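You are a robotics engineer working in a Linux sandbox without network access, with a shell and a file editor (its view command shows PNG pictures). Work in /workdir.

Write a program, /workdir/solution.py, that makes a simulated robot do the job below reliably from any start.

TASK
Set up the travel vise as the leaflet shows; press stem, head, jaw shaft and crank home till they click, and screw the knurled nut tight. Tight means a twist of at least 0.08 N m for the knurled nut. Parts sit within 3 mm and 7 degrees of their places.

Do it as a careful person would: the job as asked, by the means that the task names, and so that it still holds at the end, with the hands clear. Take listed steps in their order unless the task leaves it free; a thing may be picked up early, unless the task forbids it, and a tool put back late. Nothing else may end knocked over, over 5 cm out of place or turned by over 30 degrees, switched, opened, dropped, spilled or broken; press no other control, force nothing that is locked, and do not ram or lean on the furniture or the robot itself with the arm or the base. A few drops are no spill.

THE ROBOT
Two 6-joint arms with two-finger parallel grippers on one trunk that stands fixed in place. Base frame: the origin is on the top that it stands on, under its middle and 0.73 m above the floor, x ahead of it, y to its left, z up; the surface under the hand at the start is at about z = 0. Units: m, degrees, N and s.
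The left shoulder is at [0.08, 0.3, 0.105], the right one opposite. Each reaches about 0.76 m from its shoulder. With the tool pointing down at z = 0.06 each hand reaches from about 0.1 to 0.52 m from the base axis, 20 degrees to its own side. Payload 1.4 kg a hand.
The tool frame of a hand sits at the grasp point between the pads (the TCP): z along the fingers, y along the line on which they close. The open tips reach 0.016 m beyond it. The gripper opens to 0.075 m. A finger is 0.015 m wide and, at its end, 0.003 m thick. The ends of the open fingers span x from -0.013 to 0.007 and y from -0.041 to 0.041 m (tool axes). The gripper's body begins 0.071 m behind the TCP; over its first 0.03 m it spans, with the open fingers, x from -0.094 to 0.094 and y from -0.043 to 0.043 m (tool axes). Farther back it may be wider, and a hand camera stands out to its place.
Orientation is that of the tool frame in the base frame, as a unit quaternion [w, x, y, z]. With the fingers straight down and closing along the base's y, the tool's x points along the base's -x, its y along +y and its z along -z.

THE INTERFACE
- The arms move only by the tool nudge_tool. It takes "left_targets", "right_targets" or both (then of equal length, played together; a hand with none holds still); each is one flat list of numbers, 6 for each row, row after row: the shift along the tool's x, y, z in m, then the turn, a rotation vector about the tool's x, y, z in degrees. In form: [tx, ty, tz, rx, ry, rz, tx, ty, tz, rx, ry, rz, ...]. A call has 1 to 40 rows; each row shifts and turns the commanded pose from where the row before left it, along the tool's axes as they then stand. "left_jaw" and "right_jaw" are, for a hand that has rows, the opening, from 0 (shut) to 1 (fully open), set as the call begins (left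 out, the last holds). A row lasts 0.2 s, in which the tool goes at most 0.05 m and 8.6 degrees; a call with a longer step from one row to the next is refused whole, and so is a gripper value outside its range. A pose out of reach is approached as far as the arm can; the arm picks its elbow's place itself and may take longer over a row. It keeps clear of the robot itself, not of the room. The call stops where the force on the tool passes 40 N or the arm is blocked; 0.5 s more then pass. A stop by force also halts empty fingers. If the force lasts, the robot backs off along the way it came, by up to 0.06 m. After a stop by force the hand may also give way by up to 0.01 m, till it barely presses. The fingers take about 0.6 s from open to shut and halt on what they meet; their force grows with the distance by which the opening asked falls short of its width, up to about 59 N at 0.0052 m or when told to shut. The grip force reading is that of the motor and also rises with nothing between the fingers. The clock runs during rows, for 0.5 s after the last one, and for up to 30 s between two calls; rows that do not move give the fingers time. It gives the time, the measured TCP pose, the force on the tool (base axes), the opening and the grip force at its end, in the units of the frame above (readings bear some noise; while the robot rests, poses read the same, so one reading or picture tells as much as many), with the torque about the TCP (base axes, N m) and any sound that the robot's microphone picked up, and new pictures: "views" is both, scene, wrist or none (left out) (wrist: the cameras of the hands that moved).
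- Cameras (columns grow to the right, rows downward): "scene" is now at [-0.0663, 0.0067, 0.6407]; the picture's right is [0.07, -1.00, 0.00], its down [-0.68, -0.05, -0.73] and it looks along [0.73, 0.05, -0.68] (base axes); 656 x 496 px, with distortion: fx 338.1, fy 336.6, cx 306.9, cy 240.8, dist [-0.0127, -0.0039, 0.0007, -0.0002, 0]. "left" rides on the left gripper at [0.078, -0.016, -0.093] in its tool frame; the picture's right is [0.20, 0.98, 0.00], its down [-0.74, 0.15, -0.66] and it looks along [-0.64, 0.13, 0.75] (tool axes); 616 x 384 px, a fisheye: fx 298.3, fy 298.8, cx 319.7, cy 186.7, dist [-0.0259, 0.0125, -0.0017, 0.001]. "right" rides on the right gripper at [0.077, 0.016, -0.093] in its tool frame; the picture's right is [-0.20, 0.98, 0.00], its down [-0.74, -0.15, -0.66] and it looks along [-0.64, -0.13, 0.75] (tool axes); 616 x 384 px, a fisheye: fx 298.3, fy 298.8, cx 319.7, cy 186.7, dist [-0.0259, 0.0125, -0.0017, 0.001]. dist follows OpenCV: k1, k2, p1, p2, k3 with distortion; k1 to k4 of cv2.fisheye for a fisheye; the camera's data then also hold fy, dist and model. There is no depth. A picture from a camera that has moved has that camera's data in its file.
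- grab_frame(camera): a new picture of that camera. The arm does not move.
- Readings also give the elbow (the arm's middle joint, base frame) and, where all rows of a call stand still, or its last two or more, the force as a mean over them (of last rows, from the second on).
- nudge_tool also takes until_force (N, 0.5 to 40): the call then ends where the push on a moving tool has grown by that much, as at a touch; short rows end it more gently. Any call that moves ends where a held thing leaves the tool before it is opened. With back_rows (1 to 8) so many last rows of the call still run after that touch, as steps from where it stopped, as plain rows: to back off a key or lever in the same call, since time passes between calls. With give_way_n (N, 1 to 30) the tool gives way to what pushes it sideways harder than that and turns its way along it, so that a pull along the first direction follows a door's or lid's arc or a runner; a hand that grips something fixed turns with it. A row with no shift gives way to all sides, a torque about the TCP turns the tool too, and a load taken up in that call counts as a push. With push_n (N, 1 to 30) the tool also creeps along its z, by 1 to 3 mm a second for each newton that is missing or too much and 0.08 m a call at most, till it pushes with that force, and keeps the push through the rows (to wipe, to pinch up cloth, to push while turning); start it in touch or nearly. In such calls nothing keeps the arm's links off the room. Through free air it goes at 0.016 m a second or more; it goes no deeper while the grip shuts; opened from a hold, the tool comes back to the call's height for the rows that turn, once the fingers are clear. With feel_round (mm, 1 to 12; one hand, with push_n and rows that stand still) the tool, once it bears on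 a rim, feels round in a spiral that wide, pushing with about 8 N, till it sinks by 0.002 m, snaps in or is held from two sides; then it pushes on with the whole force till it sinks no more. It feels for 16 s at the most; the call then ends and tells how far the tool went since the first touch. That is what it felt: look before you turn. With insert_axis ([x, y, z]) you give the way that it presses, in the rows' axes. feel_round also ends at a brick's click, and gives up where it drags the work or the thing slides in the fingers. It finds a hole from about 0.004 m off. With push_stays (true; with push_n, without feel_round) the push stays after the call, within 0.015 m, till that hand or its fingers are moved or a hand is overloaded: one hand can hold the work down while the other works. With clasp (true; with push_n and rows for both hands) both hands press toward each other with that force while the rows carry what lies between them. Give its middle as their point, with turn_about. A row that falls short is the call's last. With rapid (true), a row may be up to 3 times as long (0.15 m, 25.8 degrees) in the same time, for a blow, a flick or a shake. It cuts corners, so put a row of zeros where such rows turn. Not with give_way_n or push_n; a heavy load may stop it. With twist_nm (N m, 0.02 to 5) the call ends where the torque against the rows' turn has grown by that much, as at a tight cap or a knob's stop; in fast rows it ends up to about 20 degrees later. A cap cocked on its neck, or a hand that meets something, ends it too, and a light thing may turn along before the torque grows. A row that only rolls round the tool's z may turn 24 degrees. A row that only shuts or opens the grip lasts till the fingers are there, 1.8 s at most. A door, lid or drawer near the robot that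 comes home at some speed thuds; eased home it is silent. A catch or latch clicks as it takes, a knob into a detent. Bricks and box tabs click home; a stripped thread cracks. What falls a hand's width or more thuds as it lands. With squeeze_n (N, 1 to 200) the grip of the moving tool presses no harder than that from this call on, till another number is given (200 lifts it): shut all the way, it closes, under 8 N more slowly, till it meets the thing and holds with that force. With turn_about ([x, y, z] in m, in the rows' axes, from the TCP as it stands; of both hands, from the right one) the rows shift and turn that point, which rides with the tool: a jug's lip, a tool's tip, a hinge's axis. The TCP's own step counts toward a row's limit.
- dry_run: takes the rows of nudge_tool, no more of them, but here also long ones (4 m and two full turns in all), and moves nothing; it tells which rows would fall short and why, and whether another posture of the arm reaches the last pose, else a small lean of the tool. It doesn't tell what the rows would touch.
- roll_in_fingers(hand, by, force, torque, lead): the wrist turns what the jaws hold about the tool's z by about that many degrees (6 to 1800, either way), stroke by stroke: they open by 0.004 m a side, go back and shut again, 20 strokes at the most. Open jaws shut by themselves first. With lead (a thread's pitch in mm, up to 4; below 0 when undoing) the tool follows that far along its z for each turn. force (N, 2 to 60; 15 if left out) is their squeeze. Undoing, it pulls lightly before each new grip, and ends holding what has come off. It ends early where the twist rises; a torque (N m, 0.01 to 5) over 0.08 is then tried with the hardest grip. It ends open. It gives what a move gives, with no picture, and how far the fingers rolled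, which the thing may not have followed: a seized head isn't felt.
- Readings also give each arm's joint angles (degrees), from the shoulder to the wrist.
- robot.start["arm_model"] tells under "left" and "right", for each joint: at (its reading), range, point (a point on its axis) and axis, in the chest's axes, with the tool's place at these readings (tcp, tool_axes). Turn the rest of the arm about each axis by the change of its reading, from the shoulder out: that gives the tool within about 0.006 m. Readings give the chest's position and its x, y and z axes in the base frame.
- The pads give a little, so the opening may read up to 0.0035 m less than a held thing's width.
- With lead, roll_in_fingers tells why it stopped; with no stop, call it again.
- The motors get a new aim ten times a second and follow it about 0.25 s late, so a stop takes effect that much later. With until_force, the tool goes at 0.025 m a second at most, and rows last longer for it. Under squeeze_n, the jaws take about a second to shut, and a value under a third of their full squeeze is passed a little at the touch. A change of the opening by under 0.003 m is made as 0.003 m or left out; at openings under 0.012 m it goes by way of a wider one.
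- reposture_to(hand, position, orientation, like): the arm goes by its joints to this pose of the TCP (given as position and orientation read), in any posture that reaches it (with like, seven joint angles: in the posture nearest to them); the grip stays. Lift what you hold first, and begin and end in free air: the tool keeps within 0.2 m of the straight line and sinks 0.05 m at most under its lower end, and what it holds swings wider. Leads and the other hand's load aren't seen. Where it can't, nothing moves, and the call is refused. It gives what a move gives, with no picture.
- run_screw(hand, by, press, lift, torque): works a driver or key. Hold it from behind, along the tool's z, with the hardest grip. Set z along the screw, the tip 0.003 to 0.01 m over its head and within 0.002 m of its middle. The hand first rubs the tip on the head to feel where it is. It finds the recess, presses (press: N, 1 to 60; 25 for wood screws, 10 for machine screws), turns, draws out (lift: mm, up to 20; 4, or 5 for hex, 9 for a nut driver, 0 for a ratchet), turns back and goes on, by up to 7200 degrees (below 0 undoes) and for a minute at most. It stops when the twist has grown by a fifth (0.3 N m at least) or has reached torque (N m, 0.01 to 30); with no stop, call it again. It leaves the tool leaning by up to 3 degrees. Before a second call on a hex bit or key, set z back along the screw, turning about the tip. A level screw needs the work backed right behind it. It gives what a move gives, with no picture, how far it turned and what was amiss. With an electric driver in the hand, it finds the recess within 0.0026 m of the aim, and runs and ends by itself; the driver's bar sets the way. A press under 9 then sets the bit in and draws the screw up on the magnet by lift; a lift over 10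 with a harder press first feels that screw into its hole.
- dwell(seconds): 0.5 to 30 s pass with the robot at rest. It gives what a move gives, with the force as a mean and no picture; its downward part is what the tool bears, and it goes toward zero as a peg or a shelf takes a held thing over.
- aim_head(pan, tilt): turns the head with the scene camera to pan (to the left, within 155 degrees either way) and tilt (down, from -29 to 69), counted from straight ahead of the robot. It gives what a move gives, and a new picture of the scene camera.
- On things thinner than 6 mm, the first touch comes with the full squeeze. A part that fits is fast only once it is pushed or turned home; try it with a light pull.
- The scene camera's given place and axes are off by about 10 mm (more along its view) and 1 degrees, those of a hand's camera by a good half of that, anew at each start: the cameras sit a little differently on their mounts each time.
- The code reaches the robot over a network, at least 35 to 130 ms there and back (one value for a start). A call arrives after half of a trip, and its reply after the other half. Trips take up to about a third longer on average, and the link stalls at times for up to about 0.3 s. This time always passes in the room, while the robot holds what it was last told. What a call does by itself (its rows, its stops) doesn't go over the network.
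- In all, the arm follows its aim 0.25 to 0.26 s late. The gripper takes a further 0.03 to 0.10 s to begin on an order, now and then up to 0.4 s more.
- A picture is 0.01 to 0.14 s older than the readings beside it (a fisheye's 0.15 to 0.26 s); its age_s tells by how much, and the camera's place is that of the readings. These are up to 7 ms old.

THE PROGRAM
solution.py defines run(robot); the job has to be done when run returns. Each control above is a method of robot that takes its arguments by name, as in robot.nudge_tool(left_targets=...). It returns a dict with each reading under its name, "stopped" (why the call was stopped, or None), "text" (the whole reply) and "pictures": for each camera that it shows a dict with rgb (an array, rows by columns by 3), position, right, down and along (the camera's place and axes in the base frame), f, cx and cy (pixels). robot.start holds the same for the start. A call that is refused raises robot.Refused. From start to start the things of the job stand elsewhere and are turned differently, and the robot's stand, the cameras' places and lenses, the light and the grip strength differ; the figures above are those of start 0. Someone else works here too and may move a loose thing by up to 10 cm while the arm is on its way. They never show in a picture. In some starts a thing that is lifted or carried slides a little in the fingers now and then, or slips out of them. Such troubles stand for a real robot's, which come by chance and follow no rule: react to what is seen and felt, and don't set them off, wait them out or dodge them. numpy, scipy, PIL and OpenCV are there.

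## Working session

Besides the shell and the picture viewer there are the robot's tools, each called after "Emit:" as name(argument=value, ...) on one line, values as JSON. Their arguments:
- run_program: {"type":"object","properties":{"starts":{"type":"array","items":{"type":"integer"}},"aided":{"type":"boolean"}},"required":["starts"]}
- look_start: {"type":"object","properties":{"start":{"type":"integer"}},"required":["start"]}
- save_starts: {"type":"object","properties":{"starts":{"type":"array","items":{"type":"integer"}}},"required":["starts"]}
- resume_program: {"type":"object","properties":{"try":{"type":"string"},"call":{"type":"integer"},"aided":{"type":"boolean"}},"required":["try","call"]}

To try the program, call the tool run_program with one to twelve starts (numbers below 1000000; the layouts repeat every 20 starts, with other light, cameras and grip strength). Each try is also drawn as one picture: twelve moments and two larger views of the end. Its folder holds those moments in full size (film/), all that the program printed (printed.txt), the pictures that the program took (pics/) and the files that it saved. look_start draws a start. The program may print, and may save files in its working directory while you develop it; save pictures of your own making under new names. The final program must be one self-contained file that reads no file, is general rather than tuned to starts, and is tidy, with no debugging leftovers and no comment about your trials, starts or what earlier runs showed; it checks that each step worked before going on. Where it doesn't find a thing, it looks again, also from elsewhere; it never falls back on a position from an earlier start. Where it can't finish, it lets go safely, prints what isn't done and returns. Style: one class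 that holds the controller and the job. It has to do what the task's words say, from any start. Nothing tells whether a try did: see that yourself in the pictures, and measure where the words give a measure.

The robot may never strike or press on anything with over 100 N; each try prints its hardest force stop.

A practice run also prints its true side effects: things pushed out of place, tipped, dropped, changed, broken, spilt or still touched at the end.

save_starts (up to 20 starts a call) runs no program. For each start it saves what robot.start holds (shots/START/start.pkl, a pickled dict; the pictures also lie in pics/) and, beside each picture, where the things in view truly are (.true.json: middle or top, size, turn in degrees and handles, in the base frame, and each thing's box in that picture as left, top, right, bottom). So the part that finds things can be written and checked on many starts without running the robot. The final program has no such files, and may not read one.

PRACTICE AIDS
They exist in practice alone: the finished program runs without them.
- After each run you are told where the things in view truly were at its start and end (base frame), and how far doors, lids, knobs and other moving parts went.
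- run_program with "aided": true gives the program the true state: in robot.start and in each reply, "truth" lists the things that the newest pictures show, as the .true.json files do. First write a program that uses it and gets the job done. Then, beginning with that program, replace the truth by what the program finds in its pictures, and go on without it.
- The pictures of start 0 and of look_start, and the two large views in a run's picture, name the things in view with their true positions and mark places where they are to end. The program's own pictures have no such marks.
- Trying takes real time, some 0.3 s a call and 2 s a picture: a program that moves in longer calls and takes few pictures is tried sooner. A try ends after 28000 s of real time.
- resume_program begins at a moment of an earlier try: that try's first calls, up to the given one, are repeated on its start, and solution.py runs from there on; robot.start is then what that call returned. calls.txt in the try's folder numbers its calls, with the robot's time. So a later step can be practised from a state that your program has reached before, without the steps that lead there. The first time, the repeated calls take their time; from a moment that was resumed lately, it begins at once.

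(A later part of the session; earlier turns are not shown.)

```bash
cd /workdir && wc -l src/*.py && diff -r src src_064 && echo same && cat src/g_class.py
```

```text
   185 src/a_geom.py
    88 src/b_models.py
   260 src/c_vision.py
    60 src/d_arm.py
   161 src/e_find.py
   146 src/f_grips.py
   549 src/g_class.py
   214 src/h_plan.py
   608 src/i_act.py
   100 src/j_job.py
     4 src/z_run.py
  2375 total
same
# ---------------------------------------------------------------- the robot and the job

EYES = {'left': 'left eye', 'right': 'right eye', 'scene': 'scene eye'}
PLAY = np.radians([0.06, 0.1, 0.1, 0.15, 0.15, 0.15])
INSET = np.radians([[4, 4, 25, 4, 12, 4], [-4, -4, -4, -4, -12, -4]])
PARKED = {'left': np.radians([25, -25, 95, 75, 90, 0]), 'right': np.radians([-25, -25, 95, 75, 90, 0])}
SITE = shift([0.185, -0.06, 0]) @ turn(Z, -76)
WORK_ROOM = [box((-135, 190), (-60, 60), (0, 100), DARK)]
HOVER, LIFT, HOME, PLATE, ALOOF, REGRIP = 0.04, 0.03, 0.005, 0.0085, 0.02, 3.0
STANDS = ('holder', 'cradle')
FLEX, STRONGEST, SURE, DOUBTFUL = 0.25 * MM, 32, 0.56, 0.47


class ViseBuilder:
    """Keeps a filtered picture of the arms and the parts, plans and drives the arms, and does the job.
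    A step that fails raises RuntimeError."""

    def __init__(self, robot):
        self.robot, self.now = robot, robot.start
        self.things, self.arms, self.slots = {}, {}, {}
        self.covariance = np.zeros((0, 0))
        self.random = np.random.default_rng(0)
        self.patches, self.misleading, self.done, self.fumbled = [], [], [], set()
        self.site, self.helper, self.steady_aim, self.move, self.clicked = SITE, None, None, None, set()
        self.staged, self.last_places = {name: [] for name in LOOKS}, {}
        self.penalties = {name: np.zeros((len(HANDS), len(grips.poses))) for name, grips in GRIPS.items()}
        for hand in HANDS:
            data = robot.start['arm_model'][hand]
            base = (np.array(robot.start['chest position']) + data['point'][0]) * [1, 1, 0]
            q = angles_for(base, self.tool_reading(hand))
            lens = view_of(robot.start['pictures'][hand])
            limits = np.radians(data['range'])[JOINTS].T
            self.arms[hand] = Record(base=base, limits=limits, bounds=limits + INSET, q=q, aim=q, trail=[],
                                     trim=np.zeros(6), offset=np.zeros(6), play=np.zeros(6), opening=WIDEST,
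                                     burden=0, lens=lens)
            self.reset((hand, 'offset'), np.diag(np.radians([1.4, 0.6, 0.7, 2.2, 2.0, 2.2]) ** 2))
            self.reset((hand, 'play'), np.diag(PLAY ** 2))
            mount = inverse(self.tool_reading(hand)) @ lens.read
            self.attach(EYES[hand], hand, mount, spread(0.35, [3.5, 3.5, 7]))

    # ------------------------------------------------------------ what is known

    def tool_reading(self, hand):
        rotation = Rotation.from_quat(np.roll(self.now[hand + '_orientation'], -1)).as_matrix()
        return pose(rotation, self.now[hand + '_position'])

    def reset(self, key, covariance):
        """Gives six states of the filter a new covariance, tied to no others."""
        if key not in self.slots:
            self.slots[key] = slice(len(self.covariance), len(self.covariance) + 6)
            self.covariance = np.pad(self.covariance, (0, 6))
        slot = self.slots[key]
        self.covariance[slot], self.covariance[:, slot] = 0, 0
        self.covariance[slot, slot] = covariance

    def attach(self, name, parent, local, covariance):
        self.things[name] = Record(parent=parent, local=local, rough=False, laid=False)
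        self.reset(name, covariance)

    def angles(self, hand):
        arm = self.arms[hand]
        return arm.q + arm.offset + arm.play

    def world(self, name):
        if name is None:
            return np.eye(4)
        if name in HANDS:
            return tool_at(self.arms[name].base, self.angles(name))
        return self.world(self.things[name].parent) @ self.things[name].local

    def sensitivity(self, name):
        """How the filter's states move a thing, as a twist in the base frame."""
        if name in self.things:
            rows = self.sensitivity(self.things[name].parent)
            rows[:, self.slots[name]] = adjoint(self.world(name))
            return rows
        rows = np.zeros((6, len(self.covariance)))
        if name in HANDS:
            for kind in ('offset', 'play'):
                rows[:, self.slots[name, kind]] = jacobian(self.arms[name].base, self.angles(name))
        return rows

    def relative(self, name, frame):
        """How the filter's states move a thing against a frame, as a twist in its own."""
        return adjoint(inverse(self.world(name))) @ (self.sensitivity(name) - self.sensitivity(frame))

    def doubt(self, name, frame):
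        rows = self.relative(name, frame)
        return rows @ self.covariance @ rows.T

    def update(self, rows, information, pull):
        """The filter's step for a measurement in information form."""
        cross = self.covariance @ rows.T
        gain = cross @ np.linalg.inv(np.eye(6) + information @ rows @ cross)
        change = gain @ pull
        self.covariance -= gain @ information @ cross.T
        self.covariance = (self.covariance + self.covariance.T) / 2
        for key, thing in self.things.items():
            thing.local = thing.local @ from_twist(change[self.slots[key]])
        for hand, arm in self.arms.items():
            arm.offset = arm.offset + change[self.slots[hand, 'offset']]
            arm.play = arm.play + change[self.slots[hand, 'play']]

    def absorb(self, name, eye, fit):
        """Takes a fit into the filter, trusting it no further than the models are exact."""
        twist = to_twist(inverse(self.world(name)) @ self.world(eye) @ fit.place)
        middle = np.average(fit.seen.points, axis=0, weights=fit.seen.weights)
        toward = inverse(fit.place)[:3, 3] - middle
        distance, size = np.linalg.norm(toward), np.linalg.norm(fit.seen.points - middle, axis=1).mean()
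        floor = spread(0.1 + 0.4 * MM * distance / size / DEG / 0.1, 0.8 * distance)
        floor[3:, 3:] += np.outer(toward, toward) * (0.002 + 0.15 * MM / size) ** 2
        floor = adjoint(shift(middle)) @ floor @ adjoint(shift(middle)).T
        soften = np.linalg.inv(np.eye(6) + fit.information @ floor)
        self.update(self.relative(name, eye), soften @ fit.information, soften @ (fit.information @ twist + fit.pull))

    def lay(self, name, world, degrees, millimetres):
        """Notes that a part rests on the table, in the stance that is nearest to a pose."""
        look = LOOKS[name]
        ground = self.ground(carry(world, MODELS[name].middle)[None, :2])[0] if name in self.fumbled else 0
        stance = min(look.stances + look.knocked,
                     key=lambda stance: np.linalg.norm(stance.pose[2] - world[2] + [0, 0, 0, ground]))
        level = shift(ground * Z) @ turn(Z, heading(world @ inverse(stance.pose))) @ stance.pose
        level[:2, 3] += (carry(world, look.anchor) - carry(level, look.anchor))[:2]
        lean = 0.2 if abs(stance.pose[2, 2]) > 0.99 or name == 'head' else 1.5
        covariance = table_spread(level, look.anchor, degrees, millimetres, max(lean, self.askew(name)))
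        if stance.stand and stance.stand not in self.things:
            self.attach(stance.stand, None, level, covariance)
            self.attach(name, stance.stand, np.eye(4), spread(0.4, 0.5))
        else:
            self.attach(name, None, level, covariance)
        self.things[name].laid = True

    def askew(self, name):
        """By how many degrees and mm a part may be off its stance; one that has fallen may lean on something."""
        return np.clip(60 * MODELS[name].radius, 1, 4) if name in self.fumbled else 0.1

    def ground(self, points):
        """The height on which a fallen part rests at each of these places: the table's, or the pedestal's."""
        if 'pedestal' not in self.done or 'pedestal' not in self.things:
            return np.zeros(len(points))
        own = carry(inverse(self.world('pedestal')), np.c_[points, np.full(len(points), PLATE / 2)])
        return PLATE * (depth_in(MODELS['pedestal'].solids, own) > 0)

    def forget(self, name):
        """Drops what is known of a part, and of the stand that it is in."""
        parent = self.things.pop(name).parent
        if parent in STANDS:
            del self.things[parent]

    def loosen(self, name, covariance):
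        self.covariance[self.slots[name], self.slots[name]] += covariance

    def reframe(self, name, change):
        """Turns the model of a part into a pose that looks the same."""
        slot, back = self.slots[name], adjoint(inverse(change))
        self.things[name].local = self.things[name].local @ change
        self.covariance[slot] = back @ self.covariance[slot]
        self.covariance[:, slot] = self.covariance[:, slot] @ back.T

    def held(self, hand):
        return next((name for name in LOOKS if name in self.things and self.things[name].parent == hand), None)

    def rough(self, name):
        """Whether a thing, or what stands in it, has been seen only from afar."""
        return any(thing.rough for key, thing in self.things.items() if name in (key, thing.parent))

    def bodies(self):
        return [name for name in self.things if name not in EYES.values() and self.located(name)]

    def located(self, name):
        return name in (None, *HANDS) or name in self.things and self.located(self.things[name].parent)

    def shape(self, name):
        return MODELS[name.split()[0]]

    def clutter(self):
        """Obstacles for the foreign things. They shift with what is learnt about the scene camera's pose."""
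        eye = self.world(EYES['scene'])
        return [(patch.solids, shift(carry(eye, at_height(eye, patch.ray, 0))), 2 * MM) for patch in self.patches]

    def keep_clutter(self, wanted):
        self.patches = [patch for patch, item in zip(self.patches, self.clutter()) if wanted(*item[:2])]

    def arm_solids(self, hand, parked=False):
        frames = chain(self.arms[hand].base, PARKED[hand] if parked else self.angles(hand))
        return [(solids, frames[k]) for k, solids in LINKS[hand].items()] + [
            (FINGERS[side], frames[6] @ shift(side * Y * self.arms[hand].opening / 2)) for side in (1, -1)]

    # ------------------------------------------------------------ seeing

    def picture(self, camera):
        return view_of(self.robot.grab_frame(camera=camera)['pictures'][camera])

    def screens(self, camera, target=None, eye=None):
        """All that may hide a thing from a camera."""
        back = inverse(self.world(EYES[camera]) if eye is None else eye)
        found = [screen_of(MAST + MOUNTS, back, 8 * MM)] if camera == 'scene' else []
        for hand in HANDS:
            solids = self.arm_solids(hand)
            if hand == camera:
                own = inverse(self.things[EYES[hand]].local) @ inverse(self.world(hand))
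                found += [screen_of(s[:1] if s is LINKS[hand][6] else s, own @ at, 0.7 * MM) for s, at in solids[-3:]]
            else:
                found += [screen_of(s, back @ at, (6 if camera == 'scene' else 2) * MM) for s, at in solids]
        return found + [screen_of(self.shape(name).solids, back @ self.world(name),
                                  3 * MM if camera == 'scene' and target not in self.things else -0.3 * MM)
                        for name in self.bodies() if name != target
                        and not (name in STANDS and target in self.things and self.things[target].rough)]

    def track(self, view, camera, name):
        """Fits a known thing. True if it is there, False if it should show and doesn't, None if it is out of sight."""
        eye, shape, others = EYES[camera], self.shape(name), self.screens(camera, name)
        prior = inverse(self.world(eye)) @ self.world(name)
        seen = outline(view, shape, prior, others)
        if seen.weights.sum() < 50 or seen.share < 0.2:
            return None
        parent, extra = self.things[name].parent, np.zeros((6, 6))
        covariance = self.doubt(name, eye) + spread(0.3, 0.4)
        fit = match(view, shape, prior, covariance, others)
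        if quality(fit) < 0.78 and name in LOOKS and parent in (None, *HANDS):
            pads = adjoint(inverse(self.things[name].local) @ shift(PAD))
            loose = (pads @ spread([6, 8, 4], [4, 1, 4]) @ pads.T if parent else
                     table_spread(self.world(name), LOOKS[name].anchor, 8, 6, self.askew(name)))
            moved = match(view, shape, prior, covariance + loose, others)
            if quality(moved) > max(quality(fit) + 0.06, SURE + 0.04):
                fit, extra = moved, loose
        if quality(fit) < DOUBTFUL:
            return False if seen.share > 0.5 else None
        if quality(fit) < SURE and np.greater(gap(prior, fit.place), (2.5 * MM, 3)).any():
            return None
        self.loosen(name, extra)
        self.absorb(name, eye, fit)
        return True

    def look(self, camera, *first, view=None):
        """Takes a picture and fits all that is known and near. Gives the picture, with what was seen in it."""
        view = view or self.picture(camera)
        eye = self.world(EYES[camera])[:3, 3]
        near = [name for name in self.bodies() if name in LOOKS and not self.rough(name)
                and (camera == 'scene' or np.linalg.norm(self.world(name)[:3, 3] - eye) < 0.3)]
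        near.sort(key=lambda name: -self.shape(name).radius)
        view.seen = {name: self.track(view, camera, name) for name in dict.fromkeys([*first, *near])}
        return view

    def calibrate(self, hand):
        """Finds how the hand's camera sits from how it sees the open fingers."""
        view, eye = self.arms[hand].lens, EYES[hand]
        shape, prior = open_fingers(self.now[hand + '_gripper_width']), inverse(self.things[eye].local)
        fit = match(view, shape, prior, self.doubt(hand, eye), particles=2500)
        if quality(fit) > SURE:
            self.absorb(hand, eye, fit)

    def spot(self, view, camera, name, near=0 * X, reach=1.0, knocked=False):
        """Looks for a part in a picture, within a reach of a place, and notes where it is."""
        def wanted(points):
            chosen = ((points > REGION[0] - [0.13 * knocked, 0]) & (points < REGION[1])).all(-1)
            chosen &= np.linalg.norm(points - near[:2], axis=1) < reach
            chosen &= (self.ground(points) == height) | (not knocked)
            for place in [place for wrong, place in self.misleading if wrong == name and camera == 'scene']:
                chosen &= np.linalg.norm(points - place[:2], axis=1) > 0.025
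            return chosen
        look, eye, known = LOOKS[name], EYES[camera], self.things.get(name)
        stances = [stance for stance in look.stances if stance.stand not in self.things or known and known.parent]
        fits, knocked = [], knocked or not stances
        for height in (0, PLATE)[:1 + knocked]:
            fits += detect(view, shift(-height * Z) @ self.world(eye), look, stances + knocked * look.knocked,
< truncated lines 281-314 >
...)
        self.patches = find_clutter(view, self.world(EYES['scene']), self.screens('scene'))

    # ------------------------------------------------------------ driving

    def drive(self, paths, **options):
        """Sends the arms through commanded joint angles, one row for each, or more where a step is too long."""
        paths = {hand: self.spaced(hand, path) for hand, path in paths.items()}
        count = max(map(len, paths.values()))
        for first in range(0, count, 40):
            rows, parts = {}, {}
            for hand, path in paths.items():
                arm = self.arms[hand]
                parts[hand] = [arm.aim] + [path[min(k, len(path) - 1)] for k in range(first, min(first + 40, count))]
                tools = tool_at(arm.base, np.array(parts[hand]))
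                twists = np.array([to_twist(inverse(a) @ b) for a, b in zip(tools, tools[1:])])
                rows[hand + '_targets'] = np.c_[twists[:, 3:], twists[:, :3] / DEG].ravel().tolist()
            self.note(self.robot.nudge_tool(**rows, **options))
            for hand, part in parts.items():
                self.arms[hand].aim = part[-1]
            shortfalls = re.findall(r'short by ([\d.]+) m and ([\d.]+) deg', self.now['text'])
            if self.now['stopped'] or 'out of reach' in self.now['text']:
                for hand in paths:
                    self.arms[hand].aim, self.arms[hand].trim = self.arms[hand].q, np.zeros(6)
                if self.now['stopped'] or not shortfalls or (np.array(shortfalls, float) > (0.008, 3)).any():
                    raise RuntimeError(self.now['stopped'] or 'a pose was out of reach')

    def spaced(self, hand, path):
        """The path within the joints' ends, with its long steps split up."""
        arm, rows = self.arms[hand], []
        path = np.clip(path, *(arm.limits + [[DEG / 2], [-DEG / 2]]))
        for a, b in zip([arm.aim, *path], path):
            size = np.max(np.divide(gap(tool_at(arm.base, a), tool_at(arm.base, b)), (0.049, 8.5)))
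            rows += list(np.linspace(a, b, 2 if size < 1 else int(2 * size) + 2)[1:])
        return rows

    def note(self, reply):
        """Takes in the readings. The joints' play is drawn anew as far as they have moved. Along its shaft, the vise
        goes with a hand that steadies it."""
        if self.steady_aim is not None:
            before, self.now = carry(self.tool_reading(self.helper), PAD), reply
            vise, moved = self.things['pedestal'], carry(self.tool_reading(self.helper), PAD) - before
            vise.local = vise.local @ shift(X * (vise.local[:3, 0] @ moved))
        self.now = reply
        if re.search('heard:.*(snap|click)', reply['text']):
            self.clicked.update(filter(None, map(self.held, HANDS)))
        for hand, arm in self.arms.items():
            q, slot = angles_for(arm.base, self.tool_reading(hand)), self.slots[hand, 'play']
            kept = np.exp(-np.abs(q - arm.q).max() / (12 * DEG))
            self.covariance[slot] *= kept
            self.covariance[:, slot] *= kept
            self.covariance[slot, slot] += (1 - kept ** 2) * np.diag(PLAY ** 2)
            arm.q, arm.play, arm.opening = q, arm.play * kept, reply[hand + '_gripper_width']
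        for name in self.bodies():
            self.loosen(name, spread(0.02, 0.02))

    def rows_along(self, hand, corners, pace=1.0):
        """Rows through corners in joint space, slow at the ends of each stretch."""
        rows = []
        for a, b in zip(corners, corners[1:]):
            tools = tool_at(self.arms[hand].base, np.linspace(a, b, 21))
            steps = np.array([gap(s, t) for s, t in zip(tools, tools[1:])]).max(0) * 20
            count = int(max(steps[0] / 0.045, steps[1] / 8, np.abs(b - a).max() / (10 * DEG)) / pace * 1.3) + 2
            t = np.arange(1, count + 1) / count
            rows += list(a + np.outer(t - 0.28 * np.sin(2 * np.pi * t) / (2 * np.pi), b - a)) + [b]
        return rows

    def give(self, hand, q, force, point):
        """The angles by which the soft joints give under a force at a point of the tool."""
        base = self.arms[hand].base
        return jacobian(base, q).T @ np.r_[np.cross(carry(tool_at(base, q), point), force), force] / STIFFNESS

    def command(self, hand, q):
        """The command that brings the joints to these angles with the load that the hand bears."""
        arm, name = self.arms[hand], self.held(hand)
        sag = self.give(hand, q, -arm.burden * Z, carry(self.things[name].local, MODELS[name].middle)) if name else 0
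        return q - arm.offset - arm.play + arm.trim - sag

    def command_for(self, hand, tool):
        return self.command(hand, angles_for(self.arms[hand].base, tool))

    def line(self, hand, tool, step=0.012):
        """Rows that take the tool straight to a pose."""
        arm = self.arms[hand]
        start, end = tool_at(arm.base, np.array([arm.aim, self.command_for(hand, tool)]))
        twist = to_twist(inverse(start) @ end)
        count = int(max(np.linalg.norm(twist[3:]) / step, np.linalg.norm(twist[:3]) / (5 * DEG))) + 1
        return angles_for(arm.base, np.array([start @ from_twist(twist * (k + 1) / count) for k in range(count)]))

    def glide(self, hand, tool, step=0.012, gain=0.5):
        """Goes straight to a pose, and trims the next command by a share of the miss. Gives the miss, as a twist."""
        arm = self.arms[hand]
        self.drive({hand: self.line(hand, tool, step)})
        arm.trim = np.clip(arm.trim + gain * (angles_for(arm.base, tool) - self.angles(hand)), -4 * DEG, 4 * DEG)
        return to_twist(inverse(tool) @ self.world(hand))

    def settle(self, hand, tool, within=0.8 * MM, tries=6):
        for k in range(tries):
            miss = self.glide(hand, tool, gain=0.7 if k < 2 else 0.5)
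            if np.linalg.norm(miss[3:]) < within and np.linalg.norm(miss[:3]) < 700 * within * DEG:
                return

    def set_jaw(self, hand, opening, **options):
        self.drive({hand: [self.arms[hand].aim]}, **{hand + '_jaw': min(opening / WIDEST, 1.0)}, **options)

    # ------------------------------------------------------------ planning

    def obstacles(self, hand, skip=()):
        """Solids that an arm has to keep clear of, each with its pose and an extra margin. If the other arm is to be
        skipped, it counts as parked."""
        found = [(self.shape(name).solids, self.world(name), 6 * MM if self.rough(name) else 0)
                 for name in self.bodies() if name not in skip and self.things[name].parent != hand]
        other, margin = other_hand(hand), 4 * MM if self.steady_aim is not None else 15 * MM
        found += [(solids, place, margin) for solids, place in self.arm_solids(other, other in skip)]
        return found + [(MAST[:1], np.eye(4), 4 * MM), (MAST[1:] + MOUNTS, np.eye(4), ALOOF)]

    def clearance(self, hand, q, opening, obstacles, load=None, floor=0):
        """How far an arm stays from the table, the obstacles and itself, for each of a stack of joint angles.
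        A load is a part's name and its pose in the hand; the table counts as lower by the floor."""
        frames = chain(self.arms[hand].base, q)
        sets = {**LINK_BALLS[hand], 6: hand_balls(hand, opening)}
        if load:
            sets[6] = np.vstack([sets[6], np.c_[carry(load[1], LOAD_BALLS[load[0]][:, :3]), LOAD_BALLS[load[0]][:, 3]]])
        spheres = {k: np.concatenate([b[:, :3] @ frames[:, k, :3, :3].transpose(0, 2, 1) + frames[:, k, None, :3, 3],
                                      np.broadcast_to(b[:, 3:], (len(q), len(b), 1))], -1) for k, b in sets.items()}
        moving = np.concatenate([spheres[k] for k in (1, 2, 3, 6)], 1)
        least = (moving[..., 2] - moving[..., 3]).min(1) + floor
        for solids, place, margin in obstacles:
            corners = carry(place, np.vstack([s.corners for s in solids]))
            reach = moving[..., 3:] + margin + 0.03
            near = ((moving[..., :3] > corners.min(0) - reach) & (moving[..., :3] < corners.max(0) + reach)).all(-1)
            if near.any():
                apart = distance_to(solids, place, moving[near][:, None], margin + 0.03) - margin
                np.minimum.at(least, np.nonzero(near)[0], apart)
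        for k in (0, 1):
            own = (spheres[6][..., :3] - frames[:, k, None, :3, 3]) @ frames[:, k, :3, :3]
            apart = distance_to(LINKS[hand][k], np.eye(4), np.concatenate([own, spheres[6][..., 3:]], -1))
            least = np.minimum(least, apart - ALOOF)
        wrist = np.linalg.norm(frames[:, 5, :2, 3] - self.arms[hand].base[:2], axis=1)
        return np.minimum(np.minimum(least, wrist - 0.04), 0.03)

    def strain(self, hand, tools):
        """A cost for each of a stack of tool poses: it grows near the joints' ends and where the hand's body is low."""
        arm = self.arms[hand]
        q = angles_for(arm.base, tools) - arm.offset
        room = np.minimum(q - arm.limits[0], arm.limits[1] - q) / DEG
        room[..., 2] = np.minimum(room[..., 2], q[..., 2] / DEG - 22)
        corners = np.vstack([s.corners for s in LINKS[hand][6]])
        lowest = (tools[..., 2, :3] @ corners.T).min(-1) + tools[..., 2, 3]
        wrist = np.linalg.norm(tools[..., :2, 3] - tools[..., :2, :3] @ TIP - arm.base[:2], axis=-1)
        cost = (ramp(room, 22, 0) ** 2).sum(-1) + 1.5 * ramp(lowest, 0.055, 0.01) + 2 * ramp(wrist, 0.14, 0.07)
        return np.where((room.min(-1) > 2.5) & (lowest > 0.012) & (wrist > 0.07), cost, np.inf)

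    def load(self, hand):
        name = self.held(hand)
        return name and (name, self.things[name].local)

    def route(self, hand, goal, opening, margin, effort):
        """Corners in joint space of a clear way to the goal: straight, by raised places, or found by random trees
        with an effort. A load is carried low."""
        arm, obstacles, load = self.arms[hand], self.obstacles(hand) + self.clutter(), self.load(hand)
        ends = np.array([self.angles(hand), goal])
        places, rooms = tool_at(arm.base, ends)[:, :3, 3], self.clearance(hand, ends, opening, obstacles, load)
        if rooms[1] < -3 * MM:
            return None
        known = {}

        def clear(a, b):
            key = a.tobytes(), b.tobytes()
            if key not in known:
                q = np.linspace(a, b, int(np.abs(b - a).max() / (3 * DEG)) + 4)
                away = np.linalg.norm(tool_at(arm.base, q)[:, None, :3, 3] - places, axis=2)
                needed = np.minimum((rooms - 2 * MM + 0.15 * away).min(1), margin)
                known[key] = all((self.clearance(hand, q[k::3], opening, obstacles, load) >= needed[k::3]).all()
                                 for k in range(3))
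            return known[key]

        def raised(q):
            tool = tool_at(arm.base, q)
            tools = np.array([shift(up * Z) @ tool @ shift(-back * Z)
                              for up, back in ((0.04, 0), (0, 0.05), (0.09, 0), (0, 0.11), (0.07, 0.06), (0.16, 0))])
            options = [*angles_for(arm.base, tools), *(q - np.radians([0, k, 0, 0, 0, 0]) for k in (15, 30))]
            return [[q]] + [[q, option] for option in np.clip(options, *arm.bounds)]

        def length(path):
            steps = np.abs(np.diff(path, axis=0) * [1, 1, 1, 0.6, 0.6, 0.4]).max(1) + 0.15
            return steps.sum() + (4 * tool_at(arm.base, np.array(path))[:, 2, 3].max() if load else 0)

        def passes(path):
            legs = list(zip(path, path[1:]))
            return all(clear(a, b) for a, b in legs[:1] + legs[::-1])

        trees = [raised(q) for q in ends]
        trees[0] += [[ends[0], *arm.trail[:k + 1]] for k in range(len(arm.trail))]
        path = next(filter(passes, sorted((a + b[::-1] for a, b in itertools.product(*trees)), key=length)), None)
        path = path or self.grow(hand, [list(filter(passes, tree)) for tree in trees], clear, effort)
        corners = path and path[:1]
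        while path and len(path) > 1:
            path = path[next((k for k in range(len(path) - 1, 1, -1) if clear(path[0], path[k])), 1):]
            corners.append(path[0])
        return corners

    def grow(self, hand, trees, clear, effort):
        """Lets two trees of clear paths grow at random until they meet. Gives the path from root to root, or None."""
        ends = np.array([tree[0][0] for tree in trees])
        for k in range(effort):
            middle = (ends[k % 2], ends.mean(0), PARKED[hand])[k % 3]
            target = np.clip(middle + self.random.normal(size=6) * 30 * DEG, *self.arms[hand].bounds)
            branch = min(trees[k % 2], key=lambda branch: np.linalg.norm(branch[-1] - target))
            stride = min(self.random.uniform(0.1, 0.9), np.linalg.norm(target - branch[-1]))
            q = branch[-1] + stride * unit(target - branch[-1])
            high = self.held(hand) and tool_at(self.arms[hand].base, q)[2, 3] > 0.2 + k / 2000
            if not high and clear(branch[-1], q):
                trees[k % 2].append(branch + [q])
                facing = min(trees[1 - k % 2], key=lambda branch: np.linalg.norm(branch[-1] - q))
                if clear(q, facing[-1]):
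                    return (branch + [q] + facing[::-1])[::1 - 2 * (k % 2)]
        return None

    def way_to(self, hand, goal, opening, effort=600, needed=True):
        """A route, or None; the other arm is parked first if it is idle and in the way. One that is needed may be
        narrow."""
        other, width = other_hand(hand), opening or self.arms[hand].opening
        idle = goal is not PARKED[hand] and not self.held(other) and other != self.helper
        crowd = [(solids, place, 0.04) for solids, place in self.arm_solids(other)]
        path = None
        if not idle or self.clearance(hand, goal[None], width, crowd, self.load(hand), floor=1) > 0.02:
            path = self.route(hand, goal, width, 0.016, 0 if idle else effort)
        if path is None and idle:
            self.park(other)
            path = self.route(hand, goal, width, 0.016, effort)
        return path or needed and self.route(hand, goal, width, 0.005, 2 * effort)

    def follow(self, hand, path, opening):
        arm = self.arms[hand]
        corners = [arm.aim] + [self.command(hand, q) for q in path[1:]]
        arm.trail = path[-2::-1]
        jaw = {} if opening is None else {hand + '_jaw': min(opening / WIDEST, 1.0)}
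        self.drive({hand: self.rows_along(hand, corners, 0.6 if self.held(hand) else 0.9)}, **jaw)

    def travel(self, hand, goal, opening=None):
        """Takes an arm to joint angles, or its tool to a pose."""
        path = self.way_to(hand, angles_for(self.arms[hand].base, goal) if goal.ndim == 2 else goal, opening)
        if not path:
            raise RuntimeError(f'the {hand} arm found no clear way')
        self.follow(hand, path, opening)

    def park(self, hand):
        if np.abs(self.angles(hand) - PARKED[hand]).max() > 8 * DEG:
            self.travel(hand, PARKED[hand])
```

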